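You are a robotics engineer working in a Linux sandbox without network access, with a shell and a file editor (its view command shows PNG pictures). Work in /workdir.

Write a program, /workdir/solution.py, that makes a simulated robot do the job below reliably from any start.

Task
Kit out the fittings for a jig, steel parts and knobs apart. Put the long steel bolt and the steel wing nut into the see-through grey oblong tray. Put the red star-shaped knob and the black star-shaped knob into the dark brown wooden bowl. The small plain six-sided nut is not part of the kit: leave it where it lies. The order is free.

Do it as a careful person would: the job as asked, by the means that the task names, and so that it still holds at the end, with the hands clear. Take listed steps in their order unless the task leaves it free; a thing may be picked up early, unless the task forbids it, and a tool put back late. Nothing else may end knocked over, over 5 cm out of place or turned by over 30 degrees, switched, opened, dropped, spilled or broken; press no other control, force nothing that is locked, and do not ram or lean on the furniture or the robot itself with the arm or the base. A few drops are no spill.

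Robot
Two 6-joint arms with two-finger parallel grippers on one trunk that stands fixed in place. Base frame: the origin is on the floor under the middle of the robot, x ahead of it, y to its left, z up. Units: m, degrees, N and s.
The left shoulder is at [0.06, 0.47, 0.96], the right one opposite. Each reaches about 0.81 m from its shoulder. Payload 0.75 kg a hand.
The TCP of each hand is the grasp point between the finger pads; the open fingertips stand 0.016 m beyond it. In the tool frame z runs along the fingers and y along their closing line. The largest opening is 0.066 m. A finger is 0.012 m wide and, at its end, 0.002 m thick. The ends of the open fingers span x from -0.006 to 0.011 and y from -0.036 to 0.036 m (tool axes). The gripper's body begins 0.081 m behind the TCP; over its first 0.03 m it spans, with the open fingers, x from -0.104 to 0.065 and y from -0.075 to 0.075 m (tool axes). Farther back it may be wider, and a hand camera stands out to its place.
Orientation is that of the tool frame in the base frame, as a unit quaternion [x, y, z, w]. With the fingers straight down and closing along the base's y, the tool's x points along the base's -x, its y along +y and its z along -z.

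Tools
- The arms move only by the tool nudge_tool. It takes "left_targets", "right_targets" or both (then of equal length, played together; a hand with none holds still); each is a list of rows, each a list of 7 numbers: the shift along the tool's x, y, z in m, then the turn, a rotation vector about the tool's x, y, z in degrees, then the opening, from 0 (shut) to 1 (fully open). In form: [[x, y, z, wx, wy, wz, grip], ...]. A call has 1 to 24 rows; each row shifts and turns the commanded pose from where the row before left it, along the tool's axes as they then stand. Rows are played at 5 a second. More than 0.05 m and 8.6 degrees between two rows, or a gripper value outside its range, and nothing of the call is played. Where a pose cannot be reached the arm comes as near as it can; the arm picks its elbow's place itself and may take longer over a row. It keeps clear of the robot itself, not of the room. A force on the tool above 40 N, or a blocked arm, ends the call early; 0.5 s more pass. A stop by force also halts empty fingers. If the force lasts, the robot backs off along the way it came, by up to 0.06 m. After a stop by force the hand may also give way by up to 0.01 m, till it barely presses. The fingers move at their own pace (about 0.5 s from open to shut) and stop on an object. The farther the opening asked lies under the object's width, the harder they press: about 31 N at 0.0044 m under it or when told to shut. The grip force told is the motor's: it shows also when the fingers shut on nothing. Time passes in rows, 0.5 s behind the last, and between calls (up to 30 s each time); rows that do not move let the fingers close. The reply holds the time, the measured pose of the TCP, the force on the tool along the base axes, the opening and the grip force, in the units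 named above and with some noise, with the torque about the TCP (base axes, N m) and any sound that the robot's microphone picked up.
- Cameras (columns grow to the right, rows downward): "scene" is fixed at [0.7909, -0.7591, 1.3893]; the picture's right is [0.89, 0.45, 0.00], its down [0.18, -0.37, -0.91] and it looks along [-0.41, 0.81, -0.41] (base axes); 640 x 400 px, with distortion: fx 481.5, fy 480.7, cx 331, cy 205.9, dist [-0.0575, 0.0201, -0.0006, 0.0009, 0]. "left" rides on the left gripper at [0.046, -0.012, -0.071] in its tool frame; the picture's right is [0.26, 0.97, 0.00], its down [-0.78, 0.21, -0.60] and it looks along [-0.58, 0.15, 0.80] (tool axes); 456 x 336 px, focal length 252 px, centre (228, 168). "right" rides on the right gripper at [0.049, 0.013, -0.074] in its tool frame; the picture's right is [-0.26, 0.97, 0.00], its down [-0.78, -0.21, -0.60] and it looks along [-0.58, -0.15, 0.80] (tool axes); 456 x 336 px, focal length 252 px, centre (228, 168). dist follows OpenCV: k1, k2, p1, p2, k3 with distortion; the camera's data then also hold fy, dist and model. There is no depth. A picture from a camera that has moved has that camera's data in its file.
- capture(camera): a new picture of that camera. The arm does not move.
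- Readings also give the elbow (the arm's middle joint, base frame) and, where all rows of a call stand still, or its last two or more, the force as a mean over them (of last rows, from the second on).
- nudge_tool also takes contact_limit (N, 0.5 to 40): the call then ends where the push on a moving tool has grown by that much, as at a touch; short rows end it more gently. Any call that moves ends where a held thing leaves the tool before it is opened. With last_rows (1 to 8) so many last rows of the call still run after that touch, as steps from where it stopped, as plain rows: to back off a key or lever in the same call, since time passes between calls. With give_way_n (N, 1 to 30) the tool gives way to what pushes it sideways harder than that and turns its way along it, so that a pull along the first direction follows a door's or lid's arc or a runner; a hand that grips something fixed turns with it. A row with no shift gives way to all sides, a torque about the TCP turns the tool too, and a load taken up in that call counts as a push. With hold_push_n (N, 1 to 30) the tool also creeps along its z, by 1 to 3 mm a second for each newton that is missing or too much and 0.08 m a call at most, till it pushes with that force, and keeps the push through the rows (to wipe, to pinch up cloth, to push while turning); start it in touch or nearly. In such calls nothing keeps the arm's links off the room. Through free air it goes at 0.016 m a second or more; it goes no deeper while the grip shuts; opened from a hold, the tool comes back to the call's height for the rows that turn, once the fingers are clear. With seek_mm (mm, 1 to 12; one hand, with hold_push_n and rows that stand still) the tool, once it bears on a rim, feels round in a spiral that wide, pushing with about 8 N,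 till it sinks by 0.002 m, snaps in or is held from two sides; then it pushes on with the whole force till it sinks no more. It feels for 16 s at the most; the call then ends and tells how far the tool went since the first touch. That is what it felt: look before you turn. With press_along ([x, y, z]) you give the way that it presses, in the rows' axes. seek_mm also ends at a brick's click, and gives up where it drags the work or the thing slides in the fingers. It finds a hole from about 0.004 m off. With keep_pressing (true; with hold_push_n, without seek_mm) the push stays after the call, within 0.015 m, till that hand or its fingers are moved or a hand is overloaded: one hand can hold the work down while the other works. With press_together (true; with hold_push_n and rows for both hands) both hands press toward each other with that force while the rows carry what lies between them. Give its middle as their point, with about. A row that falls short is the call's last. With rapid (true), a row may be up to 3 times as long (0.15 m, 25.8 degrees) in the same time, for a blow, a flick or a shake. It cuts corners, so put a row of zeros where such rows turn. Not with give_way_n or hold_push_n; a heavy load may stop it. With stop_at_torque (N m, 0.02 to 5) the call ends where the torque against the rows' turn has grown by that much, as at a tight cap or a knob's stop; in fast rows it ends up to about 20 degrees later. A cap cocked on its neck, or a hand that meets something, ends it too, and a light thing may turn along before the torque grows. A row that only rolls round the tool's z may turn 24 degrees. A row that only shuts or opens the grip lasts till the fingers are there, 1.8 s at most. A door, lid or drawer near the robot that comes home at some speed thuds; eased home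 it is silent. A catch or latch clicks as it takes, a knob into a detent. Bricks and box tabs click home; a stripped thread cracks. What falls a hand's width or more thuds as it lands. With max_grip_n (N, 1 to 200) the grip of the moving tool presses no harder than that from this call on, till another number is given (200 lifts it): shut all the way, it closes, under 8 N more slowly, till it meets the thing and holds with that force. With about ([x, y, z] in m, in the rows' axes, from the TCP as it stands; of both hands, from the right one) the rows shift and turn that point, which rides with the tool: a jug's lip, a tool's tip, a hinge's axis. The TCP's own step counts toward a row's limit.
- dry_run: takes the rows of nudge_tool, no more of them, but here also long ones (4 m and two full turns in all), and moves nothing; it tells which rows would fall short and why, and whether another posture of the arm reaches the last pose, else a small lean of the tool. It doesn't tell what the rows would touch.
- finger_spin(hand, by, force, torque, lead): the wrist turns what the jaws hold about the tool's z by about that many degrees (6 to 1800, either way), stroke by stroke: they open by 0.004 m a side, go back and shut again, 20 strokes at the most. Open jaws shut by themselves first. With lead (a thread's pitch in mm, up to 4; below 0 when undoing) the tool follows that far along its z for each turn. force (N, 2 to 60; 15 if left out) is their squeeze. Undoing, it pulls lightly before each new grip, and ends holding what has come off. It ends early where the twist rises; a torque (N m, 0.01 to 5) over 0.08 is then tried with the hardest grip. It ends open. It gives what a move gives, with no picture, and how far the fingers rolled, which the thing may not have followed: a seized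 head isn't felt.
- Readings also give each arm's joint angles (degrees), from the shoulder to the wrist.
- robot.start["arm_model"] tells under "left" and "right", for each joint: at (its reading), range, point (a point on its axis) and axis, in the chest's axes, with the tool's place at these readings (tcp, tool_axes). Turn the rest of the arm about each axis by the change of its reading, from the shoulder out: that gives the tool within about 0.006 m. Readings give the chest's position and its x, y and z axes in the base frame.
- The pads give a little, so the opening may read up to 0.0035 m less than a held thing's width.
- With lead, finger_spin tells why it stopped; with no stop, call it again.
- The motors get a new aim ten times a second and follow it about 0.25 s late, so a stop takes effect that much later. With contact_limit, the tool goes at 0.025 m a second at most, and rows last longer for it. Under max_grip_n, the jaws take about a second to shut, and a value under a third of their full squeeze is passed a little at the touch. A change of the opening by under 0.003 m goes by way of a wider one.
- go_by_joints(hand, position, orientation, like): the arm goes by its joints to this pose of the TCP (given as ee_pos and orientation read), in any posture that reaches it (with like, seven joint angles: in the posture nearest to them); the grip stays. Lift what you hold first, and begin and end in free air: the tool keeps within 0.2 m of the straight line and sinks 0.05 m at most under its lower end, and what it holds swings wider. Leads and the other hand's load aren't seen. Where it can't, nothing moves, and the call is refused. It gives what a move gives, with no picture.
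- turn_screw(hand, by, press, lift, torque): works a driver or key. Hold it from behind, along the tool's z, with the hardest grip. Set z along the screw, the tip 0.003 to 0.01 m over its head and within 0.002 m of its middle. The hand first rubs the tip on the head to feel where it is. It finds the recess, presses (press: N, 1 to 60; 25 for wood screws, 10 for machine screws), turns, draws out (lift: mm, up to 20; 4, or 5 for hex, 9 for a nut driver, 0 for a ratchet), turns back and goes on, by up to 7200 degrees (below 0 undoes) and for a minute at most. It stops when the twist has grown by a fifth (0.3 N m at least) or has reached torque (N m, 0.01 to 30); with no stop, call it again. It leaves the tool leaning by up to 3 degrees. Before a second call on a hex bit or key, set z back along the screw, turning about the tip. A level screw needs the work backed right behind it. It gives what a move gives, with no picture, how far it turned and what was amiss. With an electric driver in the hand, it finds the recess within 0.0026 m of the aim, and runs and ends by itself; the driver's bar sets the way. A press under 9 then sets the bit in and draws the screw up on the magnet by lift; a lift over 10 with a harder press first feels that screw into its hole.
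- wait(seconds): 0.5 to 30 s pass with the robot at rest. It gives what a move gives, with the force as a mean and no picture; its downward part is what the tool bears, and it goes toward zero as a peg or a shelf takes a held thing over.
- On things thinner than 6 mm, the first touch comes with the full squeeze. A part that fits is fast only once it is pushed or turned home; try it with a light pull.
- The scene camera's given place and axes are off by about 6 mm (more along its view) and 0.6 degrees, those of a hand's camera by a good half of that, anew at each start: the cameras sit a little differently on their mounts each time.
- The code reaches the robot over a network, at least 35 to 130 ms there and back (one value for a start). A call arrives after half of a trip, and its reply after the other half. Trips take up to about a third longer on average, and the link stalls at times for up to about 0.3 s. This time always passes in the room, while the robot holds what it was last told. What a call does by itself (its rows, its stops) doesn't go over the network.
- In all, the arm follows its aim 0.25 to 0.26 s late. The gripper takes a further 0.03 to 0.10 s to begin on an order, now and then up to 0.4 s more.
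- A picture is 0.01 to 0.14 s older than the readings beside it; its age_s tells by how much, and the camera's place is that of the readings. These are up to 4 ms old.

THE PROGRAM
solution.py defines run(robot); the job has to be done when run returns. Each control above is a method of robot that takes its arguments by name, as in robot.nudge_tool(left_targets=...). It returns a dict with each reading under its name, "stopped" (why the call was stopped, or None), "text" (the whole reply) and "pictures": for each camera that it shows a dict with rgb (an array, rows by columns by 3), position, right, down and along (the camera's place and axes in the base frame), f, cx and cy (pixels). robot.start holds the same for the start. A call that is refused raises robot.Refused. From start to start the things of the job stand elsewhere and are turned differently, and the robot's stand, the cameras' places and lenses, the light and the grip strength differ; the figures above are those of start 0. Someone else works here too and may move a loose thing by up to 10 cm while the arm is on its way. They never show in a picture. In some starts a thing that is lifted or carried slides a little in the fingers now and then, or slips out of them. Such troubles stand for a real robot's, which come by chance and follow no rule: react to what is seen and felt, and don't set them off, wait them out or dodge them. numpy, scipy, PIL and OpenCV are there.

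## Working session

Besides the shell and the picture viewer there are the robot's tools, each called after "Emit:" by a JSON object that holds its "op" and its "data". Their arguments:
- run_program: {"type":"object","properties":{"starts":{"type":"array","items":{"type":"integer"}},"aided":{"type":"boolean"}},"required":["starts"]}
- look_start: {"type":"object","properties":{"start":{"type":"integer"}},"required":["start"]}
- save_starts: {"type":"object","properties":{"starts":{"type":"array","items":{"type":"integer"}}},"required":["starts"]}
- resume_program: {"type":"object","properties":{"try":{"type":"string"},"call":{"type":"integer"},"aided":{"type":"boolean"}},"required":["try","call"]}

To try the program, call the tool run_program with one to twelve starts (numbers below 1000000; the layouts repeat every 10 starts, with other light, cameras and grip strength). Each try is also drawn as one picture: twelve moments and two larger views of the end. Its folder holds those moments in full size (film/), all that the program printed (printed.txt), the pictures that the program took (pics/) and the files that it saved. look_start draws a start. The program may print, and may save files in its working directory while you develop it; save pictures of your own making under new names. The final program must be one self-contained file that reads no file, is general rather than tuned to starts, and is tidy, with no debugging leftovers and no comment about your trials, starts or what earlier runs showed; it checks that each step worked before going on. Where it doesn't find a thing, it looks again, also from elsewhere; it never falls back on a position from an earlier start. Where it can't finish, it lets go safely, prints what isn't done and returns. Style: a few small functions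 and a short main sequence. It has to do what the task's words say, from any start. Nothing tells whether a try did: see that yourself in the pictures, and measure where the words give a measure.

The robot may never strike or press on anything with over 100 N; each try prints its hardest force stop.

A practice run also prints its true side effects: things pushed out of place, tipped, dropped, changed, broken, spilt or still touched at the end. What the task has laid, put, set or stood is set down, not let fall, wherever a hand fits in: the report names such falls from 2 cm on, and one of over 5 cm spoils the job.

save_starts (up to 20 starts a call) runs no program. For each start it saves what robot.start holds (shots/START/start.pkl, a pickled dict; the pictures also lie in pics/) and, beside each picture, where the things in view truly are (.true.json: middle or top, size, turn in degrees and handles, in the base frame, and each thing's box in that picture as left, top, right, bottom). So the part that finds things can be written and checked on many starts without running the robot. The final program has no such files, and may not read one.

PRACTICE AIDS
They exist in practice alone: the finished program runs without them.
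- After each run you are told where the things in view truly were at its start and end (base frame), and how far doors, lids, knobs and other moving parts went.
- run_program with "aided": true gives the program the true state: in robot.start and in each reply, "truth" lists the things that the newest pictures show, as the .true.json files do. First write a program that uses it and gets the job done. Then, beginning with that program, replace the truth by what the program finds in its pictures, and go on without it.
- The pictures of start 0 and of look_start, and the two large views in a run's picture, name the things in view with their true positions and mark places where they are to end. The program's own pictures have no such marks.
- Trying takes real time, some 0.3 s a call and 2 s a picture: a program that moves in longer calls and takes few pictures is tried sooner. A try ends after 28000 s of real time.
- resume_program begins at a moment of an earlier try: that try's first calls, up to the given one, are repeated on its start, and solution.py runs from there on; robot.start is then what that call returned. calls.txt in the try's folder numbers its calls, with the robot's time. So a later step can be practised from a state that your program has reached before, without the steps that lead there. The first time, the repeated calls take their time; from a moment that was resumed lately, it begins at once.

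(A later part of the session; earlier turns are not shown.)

Emit:
{"op": "run_program", "data": {"starts": [30,31,32,33,34,35,36,37]}}

```text
start 30: the program ran to its end; ended at 299 s after 199 calls; force stops 0; side effects: none; picture: runs/010_start30/film.png
truly, at the start (base frame, m): bolt middle [0.497, -0.342, 0.939], turned -45.0 degrees; clear parts tray middle [0.593, -0.165, 0.947], turned -107.0 degrees; wing nut middle [0.574, -0.279, 0.94], turned 99.0 degrees; star knob middle [0.459, 0.195, 0.95], turned -117.0 degrees; turned walnut bowl middle [0.522, 0.053, 0.957], turned -168.0 degrees; star knob middle [0.733, 0.202, 0.95], turned 113.0 degrees; spare bar lamp middle [0.528, 0.667, 0.941], turned -172.0 degrees
truly, at the end (base frame, m): bolt middle [0.554, -0.159, 0.942], turned 52.0 degrees; clear parts tray middle [0.592, -0.166, 0.947], turned -107.0 degrees; wing nut middle [0.618, -0.158, 0.943], turned 29.0 degrees; star knob middle [0.529, 0.044, 0.956], turned -116.0 degrees; turned walnut bowl middle [0.522, 0.052, 0.957], turned -169.0 degrees; star knob middle [0.505, 0.071, 0.964], turned 74.0 degrees
 -9. 10.] 0.81/1.0
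[175 262s]   follow bowl [-0.5  0.   0.   0. ] 0.86/0.9
[176 265s]    go left err [ 2.6 -7.6 -3.1] turn 0.9 D 0.565 F [8.9, -11.0, 5.2] open 0.0661 
[177 266s]    go left err [ 0.4 -1.  -2.2] turn 0.3 D 0.565 F [12.1, -17.6, 10.3] open 0.0661 
[178 269s]    go right err [ 7.8 14.  -1.1] turn 1.1 D 0.563 F [-23.4, -14.9, -12.4] open 0.0655 
[179 270s]    go right err [0.7 1.8 0.6] turn 0.3 D 0.563 F [24.2, 15.7, 9.9] open 0.0655 
[180 270s]  confirm bolt 0 [1. 1. 0.] 0.53/1.0
[180 270s]   follow tray [ 2.6 -1.3 -2.5  0. ] 0.93/0.9
[181 273s]    go left err [-1.   2.  -1.5] turn 1.1 D 0.543 F [13.5, -15.4, 10.5] open 0.0661 
[182 274s]    go left err [-0.2 -0.1  5.3] turn 0.8 D 0.543 F [-11.1, 13.7, -12.4] open 0.0661 
[183 275s]    go right err [ 2.2  1.8 -0.2] turn 0.4 D 0.584 F [-24.5, -14.9, -13.5] open 0.0655 
[184 275s]  confirm wing nut 0 [0. 0. 0.] 0.52/1.0
[184 275s]   follow tray [-2.6  1.3  2.5  0. ] 0.96/0.4
[185 280s]    go right err [-4.1  0.3  2. ] turn 0.6 D 0.553 F [2.0, 0.0, -8.8] open 0.0655 
[186 281s]    go right err [ 1.   3.7 -5.1] turn 1.0 D 0.553 F [-9.4, -10.2, -11.0] open 0.0655 
[187 282s]    go left err [1.8 0.8 3.5] turn 1.2 D 0.579 F [-19.7, 16.1, -11.6] open 0.0661 
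[188 283s]    go left err [ 1.4 -0.5 -4.9] turn 0.6 D 0.579 F [20.6, -17.0, 8.1] open 0.0661 
[189 283s]  confirm red knob 0 [  3. -30.   0.] 0.63/0.3
[189 283s]   follow bowl [ 0.  -0.5  0.   0. ] 0.87/1.0
[190 286s]    go right err [2.2 0.2 3.6] turn 0.7 D 0.555 F [-2.2, -3.7, -10.3] open 0.0655 
[191 287s]    go right err [0.6 1.6 3.9] turn 0.6 D 0.555 F [6.3, 8.4, 6.5] open 0.0655 
[192 288s]    go left err [-1.2 -1.2  0.3] turn 0.8 D 0.565 F [19.6, -17.9, 8.7] open 0.0661 
[193 289s]    go left err [-0.7  1.1  1.7] turn 0.3 D 0.565 F [-16.6, 14.7, -10.1] open 0.0661 
[194 289s]  confirm black knob 0 [-1.  0.  0.] 0.80/1.0
[194 289s]   follow bowl [0.  0.5 0.  0. ] 0.86/1.0
[195 293s]    go right err [-0.9  0.3 -1. ] turn 1.6 D 0.485 F [11.0, 9.2, 8.1] open 0.0655 
[196 294s]    go right err [ 2.4 -0.7 -0.1] turn 0.4 D 0.485 F [12.0, 7.9, 11.3] open 0.0655 
[197 297s]    go left err [ 3.6  5.3 15. ] turn 4.2 D 0.489 F [10.3, -8.5, 8.8] open 0.0661 
[198 298s]    go left err [ 1.6 -0.6 -3.2] turn 0.9 D 0.489 F [0.3, -0.2, 3.8] open 0.0661 
[199 299s]    go left err [-0.9  0.4  2.3] turn 0.6 D 0.489 F [11.3, -7.1, 9.8] open 0.0661 
The bolt is in the tray.
The wing nut is in the tray.
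The red knob is in the bowl.
The black knob is in the bowl.

start 31: the program ran to its end; ended at 321 s after 203 calls; force stops 0; side effects: none; picture: runs/010_start31/film.png
truly, at the start (base frame, m): bolt middle [0.56, -0.307, 0.939], turned 88.0 degrees; clear parts tray middle [0.456, -0.003, 0.947], turned -98.0 degrees; wing nut middle [0.61, -0.059, 0.94], turned 32.0 degrees; star knob middle [0.462, 0.32, 0.95], turned -86.0 degrees; turned walnut bowl middle [0.448, 0.198, 0.957], turned -85.0 degrees; star knob middle [0.633, 0.319, 0.95], turned 127.0 degrees; end chest top drawer middle [0.514, -0.48, 0.785], slid to 0.0 (shut 0.0, open 0.42)
truly, at the end (base frame, m): bolt middle [0.421, 0.011, 0.942], turned 72.0 degrees; clear parts tray middle [0.456, -0.003, 0.947], turned -98.0 degrees; star knob middle [0.457, 0.188, 0.956], turned -80.0 degrees; turned walnut bowl middle [0.449, 0.198, 0.957], turned -85.0 degrees; star knob middle [0.437, 0.221, 0.967], turned 82.0 degrees
truly, parts that move: end chest top drawer slides from 0 (shut) to 420 (open) mm: 0 at the start, 0 to 0 on the way, 0 at the end; end chest second drawer slides from 0 (shut) to 420 (open) mm: 0 at the start, 0 to 0 on the way, 0 at the end; end chest third drawer slides from 0 (shut) to 420 (open) mm: 0 at the start, 0 to 0 on the way, 0 at the end
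177 277s]   follow bowl [-0.9 -5.   0.   0. ] 0.74/0.9
[179 281s]    go left err [-0.3  1.5  3. ] turn 0.9 D 0.396 F [0.3, 1.3, -8.8] open 0.0243 
[180 283s]    go left err [-1.4 -1.4  2.4] turn 0.8 D 0.417 F [-1.2, -1.2, -8.6] open 0.0243 
[182 286s]    go right err [ 0.4 -0.2 -0.8] turn 0.6 D 0.554 F [-6.1, -16.2, -14.2] open 0.0655 
[183 288s]    go left err [ 0.4 -0.5 -2.5] turn 0.5 D 0.536 F [-15.2, 11.9, -10.5] open 0.066 
[184 288s]  confirm black knob 0 [10. -6. 10.] 0.83/1.0
[184 288s]   follow bowl [-0.5  0.9  0.   0. ] 0.87/0.9
[185 292s]    go right err [ 1.5 -0.6 13. ] turn 1.7 D 0.494 F [5.1, 10.1, 9.5] open 0.0655 
[186 293s]    go right err [ 0.2 -0.7  0.7] turn 0.5 D 0.494 F [5.2, 9.7, 12.4] open 0.0655 
[187 295s]    go left err [-0.5 -3.4 -0.8] turn 0.3 D 0.573 F [-8.7, 12.5, -5.6] open 0.066 
[188 295s]  confirm bolt 0 [-1.  1.  0.] 0.55/1.0
[188 295s]   follow tray [ 0.6  2.6 -0.7  0. ] 0.93/0.9
[189 299s]    go right err [ 1.4  4.  -1.6] turn 0.6 D 0.519 F [-8.1, -8.5, -13.0] open 0.0655 
[190 300s]    go left err [ 1.1  1.3 -0.1] turn 0.3 D 0.557 F [17.8, -20.1, 8.2] open 0.066 
[191 300s]  confirm wing nut 0 [-1.  0.  0.] 0.71/1.0
[191 300s]   follow tray [-3.9  0.  -2.5  0. ] 0.95/0.4
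[192 304s]    go right err [ 1.7  0.5 -0.5] turn 0.4 D 0.552 F [-7.2, -14.7, -11.2] open 0.0655 
[193 306s]    go left err [-1.   0.2  3.8] turn 1.1 D 0.572 F [-5.8, 3.6, -10.8] open 0.066 
[194 307s]    go left err [-0.4  2.1  6.3] turn 0.6 D 0.572 F [-9.5, 7.3, -12.0] open 0.066 
[195 307s]  confirm red knob 0 [ 2. -6.  0.] 0.69/1.0
[195 307s]   follow bowl [ 0.  -0.9  0.   0. ] 0.84/0.7
[196 310s]    go right err [-0.7  0.1 -0.9] turn 0.4 D 0.561 F [-7.3, -16.3, -14.5] open 0.0655 
[197 312s]    go left err [-1.8  0.3 12. ] turn 1.6 D 0.552 F [18.9, -13.1, 11.8] open 0.066 
[198 312s]    go left err [ 0.5 -0.5 -1.1] turn 0.3 D 0.552 F [2.6, -3.2, 6.2] open 0.066 
[199 312s]  confirm black knob 0 [-2.  1.  0.] 0.84/1.0
[199 312s]   follow bowl [-0.5  0.5  0.   0. ] 0.87/0.9
[200 317s]    go right err [ 2.4 -8.2  8.7] turn 0.9 D 0.486 F [10.5, 7.5, 7.7] open 0.0655 
[201 318s]    go right err [ 3.8  1.2 -3.9] turn 0.3 D 0.486 F [1.1, 0.1, 7.4] open 0.0655 
[202 320s]    go left err [ 1.9 -1.2  8. ] turn 1.0 D 0.489 F [11.4, -6.4, 8.7] open 0.066 
[203 321s]    go left err [ 0.8 -0.5 -0.2] turn 0.4 D 0.489 F [11.8, -7.5, 10.8] open 0.066 
The bolt is in the tray.
The wing nut is in the tray.
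The red knob is in the bowl.
The black knob is in the bowl.

start 32: the program ran to its end; ended at 817 s after 592 calls; force stops 0; side effects: none; picture: runs/010_start32/film.png
truly, at the start (base frame, m): bolt middle [0.69, -0.302, 0.939], turned -125.0 degrees; clear parts tray middle [0.507, -0.135, 0.947], turned 134.0 degrees; wing nut middle [0.762, -0.178, 0.94], turned 154.0 degrees; star knob middle [0.557, 0.244, 0.95], turned -26.0 degrees; turned walnut bowl middle [0.695, 0.103, 0.957], turned -14.0 degrees; star knob middle [0.793, 0.255, 0.95], turned 40.0 degrees
truly, at the end (base frame, m): bolt middle [0.479, -0.163, 0.942], turned -145.0 degrees; clear parts tray middle [0.507, -0.135, 0.947], turned 134.0 degrees; star knob middle [0.692, 0.111, 0.956], turned -33.0 degrees; turned walnut bowl middle [0.695, 0.103, 0.957], turned -14.0 degrees; star knob middle [0.793, 0.255, 0.95], turned 40.0 degrees
truly, parts that move: end chest top drawer slides from 0 (shut) to 420 (open) mm: 0 at the start, 0 to 0 on the way, 0 at the end; end chest second drawer slides from 0 (shut) to 420 (open) mm: 0 at the start, 0 to 0 on the way, 0 at the end
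.7] open 0.0659 
[564 779s]    go right err [ 0.2  1.4 10.8] turn 1.1 D 0.586 F [-7.4, -10.6, -11.0] open 0.0659 
[565 780s]    go right err [ 0.7  1.8 -2.5] turn 0.3 D 0.586 F [23.2, 24.2, 10.9] open 0.0659 
[566 782s]    go left err [ 8.2 -7.7 -3.1] turn 1.5 D 0.553 F [23.4, -7.1, 4.6] open 0.0656 
[567 783s]    go left err [-1.1 -3.2  0.4] turn 0.8 D 0.553 F [23.0, -9.1, 5.9] open 0.0656 
[568 784s]    go left err [-0.3  0.1  0.5] turn 0.3 D 0.553 F [22.5, -6.4, 6.2] open 0.0656 
[569 784s]   cand black knob 0 [0.803 0.237 0.    0.   ] 0.81/1.0
[569 784s]  grasp black knob left margin 3 tilt 70 heading -17 yaw 0 open 0.066 D 0.594
[570 788s]    go right err [-4.   2.2  3.4] turn 0.5 D 0.546 F [14.0, 15.9, 8.7] open 0.0659 
[572 791s]    go left err [0.6 1.9 2.9] turn 0.7 D 0.575 F [-23.4, 7.0, -5.1] open 0.0656 
[573 792s]    go left err [-0.5  1.6  6.6] turn 0.9 D 0.564 F [20.3, -7.2, 2.7] open 0.0656 
[574 792s]   follow bowl [ 0.9 -5.5  0.   0. ] 0.87/1.0
[575 792s]   follow black knob [-2.3  0.   0.   0. ] 0.84/1.0
[576 796s]    go left err [-1.   3.2  6. ] turn 0.9 D 0.574 F [-23.2, 8.3, -0.5] open 0.0656 
[577 797s]    go left err [ 1.1 -1.2  0.4] turn 0.2 D 0.574 F [-25.9, 7.7, -1.0] open 0.0656 
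[578 797s]   follow black knob [-1.7  0.6  0.   0. ] 0.67/1.0
[579 799s]    go left err [0.7 0.2 1.2] turn 0.6 D 0.583 F [-25.7, 10.0, 0.7] open 0.0656 
[580 799s]   follow black knob [-3.4  1.2  0.   0. ] 0.48/1.0
[581 800s]    go left err [-1.2 -1.   0.9] turn 0.4 D 0.586 F [-27.2, 7.9, 1.3] open 0.0656 
[582 801s]    go left err [0.7 0.1 1.1] turn 0.2 D 0.586 F [-28.4, 10.3, 0.3] open 0.0656 
[583 801s]   follow black knob [0. 0. 0. 0.] 0.23/0.8
black knob: it is not where it was
[585 805s]    go left err [-0.4 -1.1 -7. ] turn 0.8 D 0.585 F [19.1, -7.2, -3.4] open 0.0656 
[586 806s]    go left err [1.1 0.2 2. ] turn 0.5 D 0.585 F [1.1, 0.4, -7.4] open 0.0656 
[588 810s]    go right err [-8.9  0.2  8.5] turn 1.0 D 0.487 F [10.2, 8.9, 10.4] open 0.0659 
[589 811s]    go right err [ 1.2  2.8 -3.8] turn 0.7 D 0.487 F [-1.5, 1.5, 5.4] open 0.0659 
[590 815s]    go left err [ -2.7 -10.1  -7.4] turn 5.3 D 0.493 F [10.9, -7.2, 7.0] open 0.0656 
[591 816s]    go left err [ 1.8 -0.3 -5.9] turn 0.7 D 0.493 F [-9.1, 7.3, -10.1] open 0.0656 
[592 817s]    go left err [-3.   2.4  4.7] turn 1.0 D 0.493 F [2.0, 1.1, -7.6] open 0.0656 
The bolt is in the tray.
The wing nut is in the tray.
The red knob is in the bowl.
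NOT DONE: the black knob was not seen in the bowl.

start 33: the program ran to its end; ended at 285 s after 190 calls; force stops 0; side effects: none; picture: runs/010_start33/film.png
truly, at the start (base frame, m): bolt middle [0.528, -0.238, 0.939], turned -156.0 degrees; clear parts tray middle [0.556, -0.057, 0.947], turned 89.0 degrees; wing nut middle [0.62, -0.184, 0.94], turned 125.0 degrees; star knob middle [0.518, 0.282, 0.95], turned 180.0 degrees; turned walnut bowl middle [0.509, 0.131, 0.957], turned 159.0 degrees; star knob middle [0.683, 0.197, 0.95], turned 94.0 degrees
truly, at the end (base frame, m): bolt middle [0.518, -0.046, 0.942], turned -158.0 degrees; clear parts tray middle [0.555, -0.056, 0.947], turned 90.0 degrees; wing nut middle [0.596, -0.042, 0.943], turned 176.0 degrees; star knob middle [0.514, 0.124, 0.956], turned 144.0 degrees; turned walnut bowl middle [0.509, 0.131, 0.957], turned 159.0 degrees; star knob middle [0.486, 0.137, 0.967], turned 80.0 degrees
truly, parts that move: narrow chest top drawer slides from 0 (shut) to 420 (open) mm: 0 at the start, 0 to 0 on the way, 0 at the end
 0 [ 11. -13.  10.] 0.81/1.0
[166 248s]   follow bowl [0.5 0.  0.  0. ] 0.87/0.9
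[167 252s]    go left err [-7.  -1.5  4.7] turn 0.8 D 0.548 F [7.3, -7.8, 5.4] open 0.066 
[168 253s]    go left err [-0.4 -3.8 -6.1] turn 1.0 D 0.548 F [-0.3, -1.6, 7.0] open 0.066 
[169 254s]    go left err [ 2.6 -1.1 -5.1] turn 0.5 D 0.548 F [1.2, -1.7, -8.2] open 0.066 
[170 256s]    go right err [ 4.6  6.1 -5.8] turn 0.7 D 0.580 F [-22.9, -20.7, -12.0] open 0.0661 
[171 257s]    go right err [ 2.7  1.6 -1. ] turn 0.3 D 0.580 F [25.2, 23.0, 12.1] open 0.0661 
[172 257s]  confirm bolt 0 [1. 2. 0.] 0.50/1.0
[172 257s]   follow tray [ 3.2 -1.3 -1.4  0. ] 0.93/0.9
[173 260s]    go left err [ 1.2 -0.   0.5] turn 0.5 D 0.580 F [-16.4, 16.0, -22.7] open 0.066 
[174 261s]    go right err [-0.3 -2.7  9.3] turn 0.9 D 0.575 F [19.4, 15.1, 9.7] open 0.0661 
[175 262s]    go right err [ 0.4 -0.9 -0.9] turn 0.3 D 0.575 F [-15.5, -12.7, -5.9] open 0.0661 
[176 262s]  confirm wing nut 0 [0. 0. 0.] 0.63/1.0
[176 262s]   follow tray [-3.2  1.3  1.4  0. ] 0.93/0.3
[177 267s]    go right err [-1.3  4.9  2.5] turn 0.9 D 0.539 F [0.2, 0.7, -8.9] open 0.0661 
[178 268s]    go right err [-1.   1.3  0.8] turn 0.8 D 0.539 F [10.1, 17.4, 15.3] open 0.0661 
[179 270s]    go left err [-4.7  4.6 18.1] turn 2.6 D 0.561 F [2.7, -4.3, 7.9] open 0.066 
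[180 271s]    go left err [-1.   1.3 -1. ] turn 0.5 D 0.561 F [-19.0, 15.7, -12.5] open 0.066 
[181 272s]    go left err [-0.2 -0.8  0.6] turn 0.4 D 0.561 F [-13.6, 10.6, -6.3] open 0.066 
[182 272s]  confirm red knob 1 [ 2.  3. 14.] 0.55/0.9
[182 272s]   follow bowl [ 0.  -0.5  0.   0. ] 0.87/0.9
[183 274s]    go right err [ 1.  -0.4 -1. ] turn 0.9 D 0.585 F [-12.1, -20.3, -23.1] open 0.0661 
[184 275s]    go right err [1.1 1.6 1. ] turn 0.4 D 0.585 F [14.7, 21.4, 20.6] open 0.0661 
[185 276s]    go left err [ 1.2 -0.8  0. ] turn 0.3 D 0.573 F [-21.0, 17.5, -14.6] open 0.066 
[186 276s]  confirm black knob 0 [2. 2. 0.] 0.77/1.0
[186 276s]   follow bowl [0.  0.5 0.  0. ] 0.88/1.0
[187 280s]    go right err [ 4.5 -0.   0.8] turn 2.0 D 0.488 F [13.1, 9.8, 9.6] open 0.0661 
[188 281s]    go right err [ 1.4 -0.5 -0.8] turn 0.2 D 0.488 F [13.2, 7.2, 10.6] open 0.0661 
[189 284s]    go left err [ 1.  -2.3 10.6] turn 1.2 D 0.488 F [11.9, -10.3, 9.6] open 0.066 
[190 285s]    go left err [-0.  -0.4  0.4] turn 0.3 D 0.488 F [12.3, -9.4, 11.5] open 0.066 
The bolt is in the tray.
The wing nut is in the tray.
The red knob is in the bowl.
The black knob is in the bowl.

start 34: the program ran to its end; ended at 759 s after 421 calls; force stops 0; side effects: none; picture: runs/010_start34/film.png
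truly, at the start (base frame, m): bolt middle [0.411, -0.401, 0.939], turned -48.0 degrees; clear parts tray middle [0.453, -0.252, 0.947], turned -153.0 degrees; wing nut middle [0.612, -0.248, 0.94], turned 146.0 degrees; star knob middle [0.369, 0.185, 0.95], turned -131.0 degrees; turned walnut bowl middle [0.406, -0.033, 0.957], turned -17.0 degrees; star knob middle [0.504, 0.178, 0.95], turned 10.0 degrees; spare bar lamp middle [0.528, 0.667, 0.941], turned -172.0 degrees; nut middle [0.607, -0.1, 0.934], turned 180.0 degrees
truly, at the end (base frame, m): bolt middle [0.469, -0.296, 0.942], turned 23.0 degrees; clear parts tray middle [0.451, -0.254, 0.947], turned -153.0 degrees; wing nut middle [0.469, -0.264, 0.938], turned -161.0 degrees; star knob middle [0.408, -0.045, 0.956], turned -169.0 degrees; turned walnut bowl middle [0.406, -0.033, 0.957], turned -17.0 degrees; star knob middle [0.4, -0.008, 0.964], turned 1.0 degrees; nut middle [0.607, -0.1, 0.934], turned 180.0 degrees
truly, parts that move: narrow chest top drawer slides from 0 (shut) to 420 (open) mm: 0 at the start, 0 to 0 on the way, 0 at the end; end chest top drawer slides from 0 (shut) to 420 (open) mm: 0 at the start, 0 to 0 on the way, 0 at the end; end chest second drawer slides from 0 (shut) to 420 (open) mm: 0 at the start, 0 to 0 on the way, 0 at the end
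 F [-20.5, 14.0, -12.7] open 0.066 
[397 713s]    go left err [-1.7  2.3 17.7] turn 3.1 D 0.571 F [-25.1, -2.2, -13.0] open 0.066 
[398 714s]    go left err [ 0.9  2.8 -0.3] turn 0.4 D 0.571 F [-26.7, -1.0, -13.8] open 0.066 
bolt: the bolt is nowhere to be seen
[400 722s]    go left err [-16.3   0.2  13.2] turn 1.9 D 0.552 F [-6.9, 20.1, -14.4] open 0.066 
[401 723s]    go left err [-0.1 -2.  -0.1] turn 0.7 D 0.552 F [0.2, -3.5, 8.8] open 0.066 
[402 724s]    go left err [ 0.7  1.3 -2.9] turn 0.7 D 0.552 F [-7.1, 13.2, -9.1] open 0.066 
[403 727s]    go right err [-5.7 -5.3  9. ] turn 2.3 D 0.534 F [18.2, 9.1, 6.8] open 0.0659 
[404 728s]    go right err [-2.9 -2.3  8.8] turn 1.1 D 0.534 F [-16.3, -7.9, -9.6] open 0.0659 
[405 729s]    go right err [1.6 1.  1.9] turn 0.7 D 0.534 F [-17.9, -10.3, -12.0] open 0.0659 
[406 730s]    go right err [-0.5  0.2  1.9] turn 0.2 D 0.534 F [3.5, 2.3, 3.2] open 0.0659 
[407 730s]  confirm wing nut 0 [0. 0. 0.] 0.52/1.0
[407 730s]   follow tray [0.6 0.  0.7 0. ] 0.93/0.7
[408 735s]    go left err [1.8 2.8 8.5] turn 1.0 D 0.514 F [5.7, -11.7, 12.5] open 0.066 
[409 736s]    go left err [-0.3  0.9  2.9] turn 0.3 D 0.514 F [5.1, -10.4, 13.8] open 0.066 
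[410 738s]    go right err [ 0.6 -5.4  8.1] turn 0.8 D 0.564 F [-15.3, -18.7, -11.4] open 0.0659 
[411 739s]    go right err [1.3 1.2 0.3] turn 0.5 D 0.564 F [-16.2, -20.0, -13.0] open 0.0659 
[412 740s]    go right err [-0.8  1.9  0.3] turn 0.5 D 0.564 F [14.6, 17.6, 8.2] open 0.0659 
[413 740s]  confirm red knob 0 [ 1. -7.  0.] 0.87/1.0
[413 740s]   follow bowl [ 0.  -2.7  0.   0. ] 0.83/0.9
[414 746s]    go left err [-0.7  0.5 -0.3] turn 0.2 D 0.508 F [6.7, -10.5, 12.0] open 0.066 
[415 747s]    go right err [ 1.3  0.3 -2.4] turn 0.4 D 0.560 F [16.6, 24.4, 11.8] open 0.0659 
[416 747s]  confirm black knob 0 [ 12.  -2. -14.] 0.75/1.0
[416 747s]   follow bowl [-0.9  0.   0.   0. ] 0.81/0.8
[417 754s]    go right err [-3.2 -0.6  6.7] turn 3.4 D 0.487 F [11.4, 9.9, 9.9] open 0.0659 
[418 754s]    go right err [ 0.4  0.1 -1.8] turn 0.9 D 0.487 F [-11.4, -5.2, -12.3] open 0.0659 
[419 757s]    go left err [ 7.1 -5.9 -7.7] turn 1.5 D 0.489 F [1.3, -2.4, 5.6] open 0.066 
[420 758s]    go left err [0.3 2.1 3.4] turn 0.8 D 0.489 F [12.2, -6.6, 7.7] open 0.066 
[421 759s]    go left err [-0.  -1.7 -3.2] turn 0.7 D 0.489 F [1.4, 0.4, 6.4] open 0.066 
NOT DONE: the bolt was not seen in the tray.
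The wing nut is in the tray.
The red knob is in the bowl.
The black knob is in the bowl.

start 35: the program ran to its end; ended at 324 s after 199 calls; force stops 0; side effects: none; picture: runs/010_start35/film.png
truly, at the start (base frame, m): bolt middle [0.474, -0.334, 0.939], turned -48.0 degrees; clear parts tray middle [0.519, -0.082, 0.948], turned 93.0 degrees; wing nut middle [0.544, -0.295, 0.94], turned 58.0 degrees; star knob middle [0.553, 0.295, 0.95], turned -166.0 degrees; turned walnut bowl middle [0.488, 0.073, 0.957], turned -99.0 degrees; star knob middle [0.631, 0.297, 0.95], turned 116.0 degrees
truly, at the end (base frame, m): bolt middle [0.477, -0.089, 0.942], turned 82.0 degrees; clear parts tray middle [0.519, -0.082, 0.948], turned 93.0 degrees; wing nut middle [0.517, -0.082, 0.943], turned 40.0 degrees; star knob middle [0.495, 0.069, 0.956], turned -177.0 degrees; turned walnut bowl middle [0.488, 0.073, 0.957], turned -99.0 degrees; star knob middle [0.468, 0.092, 0.963], turned 102.0 degrees
truly, parts that move: end chest top drawer slides from 0 (shut) to 420 (open) mm: 0 at the start, 0 to 0 on the way, 0 at the end; end chest second drawer slides from 0 (shut) to 420 (open) mm: 0 at the start, 0 to 0 on the way, 0 at the end
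    go right err [-4.4  6.2  2.6] turn 0.8 D 0.555 F [0.1, -1.3, -10.4] open 0.0657 
[175 288s]    go right err [0.7 1.2 0.4] turn 0.3 D 0.555 F [10.8, 15.7, 17.4] open 0.0657 
[176 290s]    go left err [ 1.3 -2.5 -7.4] turn 0.5 D 0.579 F [-20.8, 19.8, -13.6] open 0.0662 
[177 292s]    go left err [ 1.5 -0.5  2.2] turn 0.1 D 0.579 F [0.5, -1.6, -6.4] open 0.0662 
[178 292s]  confirm red knob 1 [-0.  1. 14.] 0.75/1.0
[178 292s]   follow bowl [0. 0. 0. 0.] 0.87/0.9
[179 295s]    go right err [-0.8 -0.6 -1.1] turn 0.4 D 0.555 F [7.6, 10.5, 8.7] open 0.0657 
[180 296s]    go left err [2.6 1.6 3.3] turn 0.6 D 0.561 F [20.6, -19.0, 10.9] open 0.0662 
[181 296s]  confirm black knob 1 [-17.   8.  14.] 0.33/0.9
[181 296s]   follow bowl [0. 0. 0. 0.] 0.85/1.0
black knob: it is not seen in the bowl
[182 298s]    go right err [ 2.3 -0.3  1. ] turn 0.3 D 0.540 F [9.2, 16.0, 15.2] open 0.0657 
[183 300s]    go left err [-4.3 -0.3 -0. ] turn 0.7 D 0.557 F [8.0, -7.2, 0.9] open 0.0662 
[184 301s]    go left err [ 1.8 -1.1  1.6] turn 0.2 D 0.557 F [-16.2, 14.7, -12.7] open 0.0662 
[186 304s]    go left err [0.  4.1 9. ] turn 1.2 D 0.562 F [-10.5, 17.6, -12.2] open 0.0662 
[187 306s]    go left err [ 0.3  0.2 -0.4] turn 0.3 D 0.562 F [15.2, -23.0, 12.9] open 0.0662 
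[188 306s]   cand black knob 1 [0.477 0.083 0.997 0.   ] 0.58/2.0
[189 309s]    go right err [ 2.3 -0.4 -3.5] turn 0.8 D 0.559 F [-8.2, -14.5, -17.9] open 0.0657 
[190 310s]    go right err [-1.   0.   3.5] turn 0.4 D 0.559 F [0.9, -0.3, -7.7] open 0.0657 
[191 312s]    go left err [-4.6  2.4 15.6] turn 4.5 D 0.561 F [-9.7, 7.3, -5.4] open 0.0662 
[192 313s]    go left err [1.2 2.2 1.9] turn 0.8 D 0.561 F [-17.3, 17.1, -12.7] open 0.0662 
[193 314s]    go left err [ 1.1  0.1 -1.2] turn 0.2 D 0.561 F [-16.7, 18.3, -12.3] open 0.0662 
[194 314s]  confirm black knob 0 [ 2. -3. -4.] 0.67/1.0
[194 314s]   follow bowl [-0.5  0.   0.   0. ] 0.85/1.0
[195 318s]    go right err [ 2.4 -2.1  0.7] turn 2.4 D 0.491 F [11.1, 9.2, 9.2] open 0.0657 
[196 319s]    go right err [ 2.7  0.4 -4. ] turn 1.1 D 0.491 F [-10.4, -8.0, -12.2] open 0.0657 
[197 322s]    go left err [0.1 0.6 9.9] turn 2.5 D 0.486 F [11.3, -9.2, 9.5] open 0.0662 
[198 323s]    go left err [ 1.6  1.3 -0.3] turn 0.7 D 0.486 F [12.2, -8.1, 11.9] open 0.0662 
[199 324s]    go left err [ 0.1 -1.  -0.4] turn 0.3 D 0.486 F [9.7, -6.7, 5.7] open 0.0662 
The bolt is in the tray.
The wing nut is in the tray.
The red knob is in the bowl.
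The black knob is in the bowl.

start 36: the program ran to its end; ended at 347 s after 216 calls; force stops 0; side effects: none; picture: runs/010_start36/film.png
truly, at the start (base frame, m): bolt middle [0.369, -0.3, 0.939], turned -121.0 degrees; clear parts tray middle [0.404, -0.151, 0.948], turned -58.0 degrees; wing nut middle [0.566, -0.245, 0.94], turned -49.0 degrees; star knob middle [0.375, 0.218, 0.95], turned -40.0 degrees; turned walnut bowl middle [0.379, 0.03, 0.957], turned -180.0 degrees; star knob middle [0.479, 0.15, 0.95], turned 14.0 degrees; nut middle [0.559, -0.05, 0.934], turned -180.0 degrees
truly, at the end (base frame, m): bolt middle [0.37, -0.173, 0.942], turned -136.0 degrees; clear parts tray middle [0.404, -0.151, 0.948], turned -58.0 degrees; wing nut middle [0.431, -0.136, 0.943], turned 44.0 degrees; star knob middle [0.386, 0.027, 0.956], turned -51.0 degrees; turned walnut bowl middle [0.376, 0.034, 0.957], turned -178.0 degrees; star knob middle [0.363, 0.051, 0.968], turned 7.0 degrees; nut middle [0.559, -0.05, 0.934], turned -180.0 degrees
truly, parts that move: end chest top drawer slides from 0 (shut) to 420 (open) mm: 0 at the start, 0 to 0 on the way, 0 at the end
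1.7  5. ] turn 1.1 D 0.499 F [6.5, 11.7, 14.7] open 0.0658 
[193 309s]    go left err [-0.5 -0.6  0.5] turn 1.4 D 0.585 F [-16.7, 25.5, -15.7] open 0.0658 
[194 310s]    go left err [ 1.  -1.1 -1.7] turn 0.3 D 0.585 F [12.2, -17.2, 6.4] open 0.0658 
[195 310s]  confirm black knob 0 [ 7. -9. 10.] 0.83/1.0
[195 310s]   follow bowl [0.5 4.1 0.  0. ] 0.86/0.9
[196 314s]    go left err [-6.3 -0.5  1.1] turn 0.8 D 0.554 F [7.7, -20.2, 18.4] open 0.0658 
[197 315s]    go left err [ 0.2 -0.8 -0.9] turn 0.4 D 0.554 F [-7.9, 17.1, -17.9] open 0.0658 
[198 318s]    go right err [ 2.4  7.3 -6.3] turn 1.1 D 0.529 F [-15.0, -14.6, -10.7] open 0.0658 
[199 318s]    go right err [-0.  -0.5  1.1] turn 0.3 D 0.529 F [14.8, 15.7, 9.1] open 0.0658 
[200 318s]  confirm bolt 0 [ 0. -0.  0.] 0.58/1.0
[200 318s]   follow tray [-1.9  0.  -1.4  0. ] 0.92/1.0
[201 322s]    go left err [1.1 0.4 0.5] turn 0.3 D 0.553 F [8.8, -19.3, 14.4] open 0.0658 
[202 323s]    go right err [ 2.6 -3.2  0.8] turn 0.4 D 0.584 F [-22.8, -20.0, -15.7] open 0.0658 
[203 323s]  confirm wing nut 0 [-0. -0.  0.] 0.56/1.0
[203 323s]   follow tray [1.3 0.  0.7 0. ] 0.93/0.4
[204 328s]    go right err [-5.   1.6 12.2] turn 0.9 D 0.503 F [6.7, 12.2, 15.6] open 0.0658 
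[205 329s]    go right err [-0.2  1.4  0.6] turn 0.3 D 0.503 F [4.4, 12.8, 15.1] open 0.0658 
[206 331s]    go left err [ 3.8 -0.6 -4.5] turn 1.3 D 0.570 F [-15.8, 22.7, -13.9] open 0.0658 
[207 332s]    go left err [ 1.6 -2.3 -2.4] turn 0.4 D 0.570 F [18.8, -24.8, 13.0] open 0.0658 
[208 332s]  confirm red knob 1 [-4.  4. 14.] 0.80/1.0
[208 332s]   follow bowl [0.5 0.  0.  0. ] 0.83/0.8
[209 336s]    go right err [ 1.4  2.9 -3.9] turn 0.7 D 0.506 F [-4.8, -11.0, -12.6] open 0.0658 
[210 337s]    go right err [-2.  -1.6  4.3] turn 0.7 D 0.506 F [3.4, 1.8, -4.6] open 0.0658 
[211 338s]    go left err [-1.6  0.8  2.9] turn 0.4 D 0.574 F [-13.5, 21.2, -13.0] open 0.0658 
[212 338s]  confirm black knob 0 [0. 0. 0.] 0.81/1.0
[212 338s]   follow bowl [0. 0. 0. 0.] 0.85/1.0
[213 342s]    go right err [ 1.2 -4.8  9.2] turn 2.7 D 0.491 F [0.7, 0.7, 5.0] open 0.0658 
[214 343s]    go right err [ 0.7  0.5 -1.8] turn 0.3 D 0.491 F [2.3, 0.3, 8.7] open 0.0658 
[215 346s]    go left err [-0.9 -1.8 10.1] turn 0.9 D 0.485 F [10.7, -10.3, 10.1] open 0.0658 
[216 347s]    go left err [ 0.1 -0.9 -0.2] turn 0.5 D 0.485 F [11.7, -10.7, 11.8] open 0.0658 
The bolt is in the tray.
The wing nut is in the tray.
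The red knob is in the bowl.
The black knob is in the bowl.

start 37: the program ran to its end; ended at 327 s after 214 calls; force stops 0; side effects: none; picture: runs/010_start37/film.png
truly, at the start (base frame, m): bolt middle [0.455, -0.292, 0.939], turned 153.0 degrees; clear parts tray middle [0.448, -0.049, 0.947], turned 170.0 degrees; wing nut middle [0.6, -0.167, 0.94], turned 7.0 degrees; star knob middle [0.512, 0.36, 0.95], turned -39.0 degrees; turned walnut bowl middle [0.506, 0.142, 0.957], turned 94.0 degrees; star knob middle [0.745, 0.245, 0.95], turned -25.0 degrees; end chest top drawer middle [0.514, -0.38, 0.785], slid to 0.0 (shut 0.0, open 0.42)
truly, at the end (base frame, m): bolt middle [0.442, -0.082, 0.942], turned -136.0 degrees; clear parts tray middle [0.448, -0.049, 0.947], turned 170.0 degrees; wing nut middle [0.466, -0.016, 0.943], turned 29.0 degrees; star knob middle [0.516, 0.135, 0.956], turned -62.0 degrees; turned walnut bowl middle [0.506, 0.142, 0.957], turned 93.0 degrees; star knob middle [0.48, 0.138, 0.964], turned -67.0 degrees; end chest top drawer middle [0.514, -0.38, 0.785], slid to 0.0 (shut 0.0, open 0.42)
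truly, parts that move: end chest top drawer slides from 0 (shut) to 420 (open) mm: 0 at the start, 0 to 0 on the way, 0 at the end; end chest second drawer slides from 0 (shut) to 420 (open) mm: 0 at the start, 0 to 0 on the way, 0 at the end; end chest third drawer slides from 0 (shut) to 420 (open) mm: 0 at the start, 0 to 0 on the way, 0 at the end
 [-0.6 -0.1  1. ] turn 0.3 D 0.576 F [11.8, 18.8, 15.5] open 0.0658 
[191 292s]    go left err [-2.9 -2.6 -0.2] turn 2.3 D 0.572 F [-20.7, 17.9, -14.0] open 0.0661 
[192 293s]    go left err [ 0.1 -0.1 -0.4] turn 0.3 D 0.572 F [-21.4, 17.9, -14.2] open 0.0661 
[193 293s]  confirm black knob 0 [10. -7. 10.] 0.68/1.0
[193 293s]   follow bowl [0.5 0.  0.  0. ] 0.85/0.9
[194 297s]    go left err [-0.6 -5.5 -2.6] turn 0.9 D 0.532 F [2.7, -3.8, -2.6] open 0.0661 
[195 298s]    go left err [-2.3 -0.3  0.3] turn 0.6 D 0.532 F [6.8, -15.9, 15.5] open 0.0661 
[196 300s]    go right err [ 0.4  5.  -4.8] turn 0.9 D 0.562 F [-16.3, -16.6, -11.0] open 0.0658 
[197 301s]    go right err [1.2 2.5 1. ] turn 0.5 D 0.562 F [18.6, 19.6, 10.6] open 0.0658 
[198 301s]  confirm bolt 0 [1. 2. 0.] 0.64/1.0
[198 301s]   follow tray [0.  2.6 0.7 0. ] 0.95/0.8
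[199 304s]    go left err [1.2 1.1 3.1] turn 0.6 D 0.511 F [7.9, -13.0, 13.2] open 0.0661 
[200 305s]    go right err [ 1.8 -1.   1.1] turn 0.5 D 0.560 F [2.5, 2.0, 7.1] open 0.0658 
[201 305s]  confirm wing nut 0 [-1.  0.  0.] 0.62/1.0
[201 305s]   follow tray [ 0.  -1.9 -0.7  0. ] 0.95/0.5
[202 309s]    go right err [ 1.5  6.  -3.7] turn 0.6 D 0.542 F [1.4, 0.0, -6.5] open 0.0658 
[203 310s]    go right err [-0.8  1.1 -1. ] turn 0.4 D 0.542 F [9.6, 16.5, 13.3] open 0.0658 
[204 313s]    go left err [ 1.6 -5.  -1.7] turn 0.8 D 0.580 F [-24.3, 17.2, -15.2] open 0.0661 
[205 314s]    go left err [ 1.8 -1.7  0.2] turn 0.3 D 0.580 F [26.4, -21.0, 13.7] open 0.0661 
[206 314s]  confirm red knob 1 [-2.  5. 14.] 0.61/1.0
[206 314s]   follow bowl [-0.5  0.   0.   0. ] 0.84/0.8
[207 316s]    go right err [ 1.9 -0.3  1. ] turn 0.5 D 0.584 F [-10.3, -17.9, -21.1] open 0.0658 
[208 317s]    go left err [0.4 0.9 1.4] turn 0.8 D 0.561 F [19.5, -13.9, 9.3] open 0.0661 
[209 318s]    go left err [-0.9 -0.6  1.2] turn 0.4 D 0.561 F [-1.6, 1.7, 2.0] open 0.0661 
[210 318s]  confirm black knob 0 [ 2. -1.  0.] 0.78/1.0
[210 318s]   follow bowl [0.5 0.  0.  0. ] 0.86/1.0
[211 323s]    go right err [-1.5 -2.8 11.6] turn 1.0 D 0.489 F [6.9, 5.6, 4.5] open 0.0658 
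[212 324s]    go right err [0.9 0.8 1.6] turn 0.3 D 0.489 F [9.6, 8.4, 10.8] open 0.0658 
[213 326s]    go left err [ 1.2  0.3 10.7] turn 1.4 D 0.487 F [11.4, -10.2, 10.0] open 0.0661 
[214 327s]    go left err [ 0.  -0.4  0.1] turn 0.5 D 0.487 F [12.0, -8.8, 12.1] open 0.0661 
The bolt is in the tray.
The wing nut is in the tray.
The red knob is in the bowl.
The black knob is in the bowl.
```

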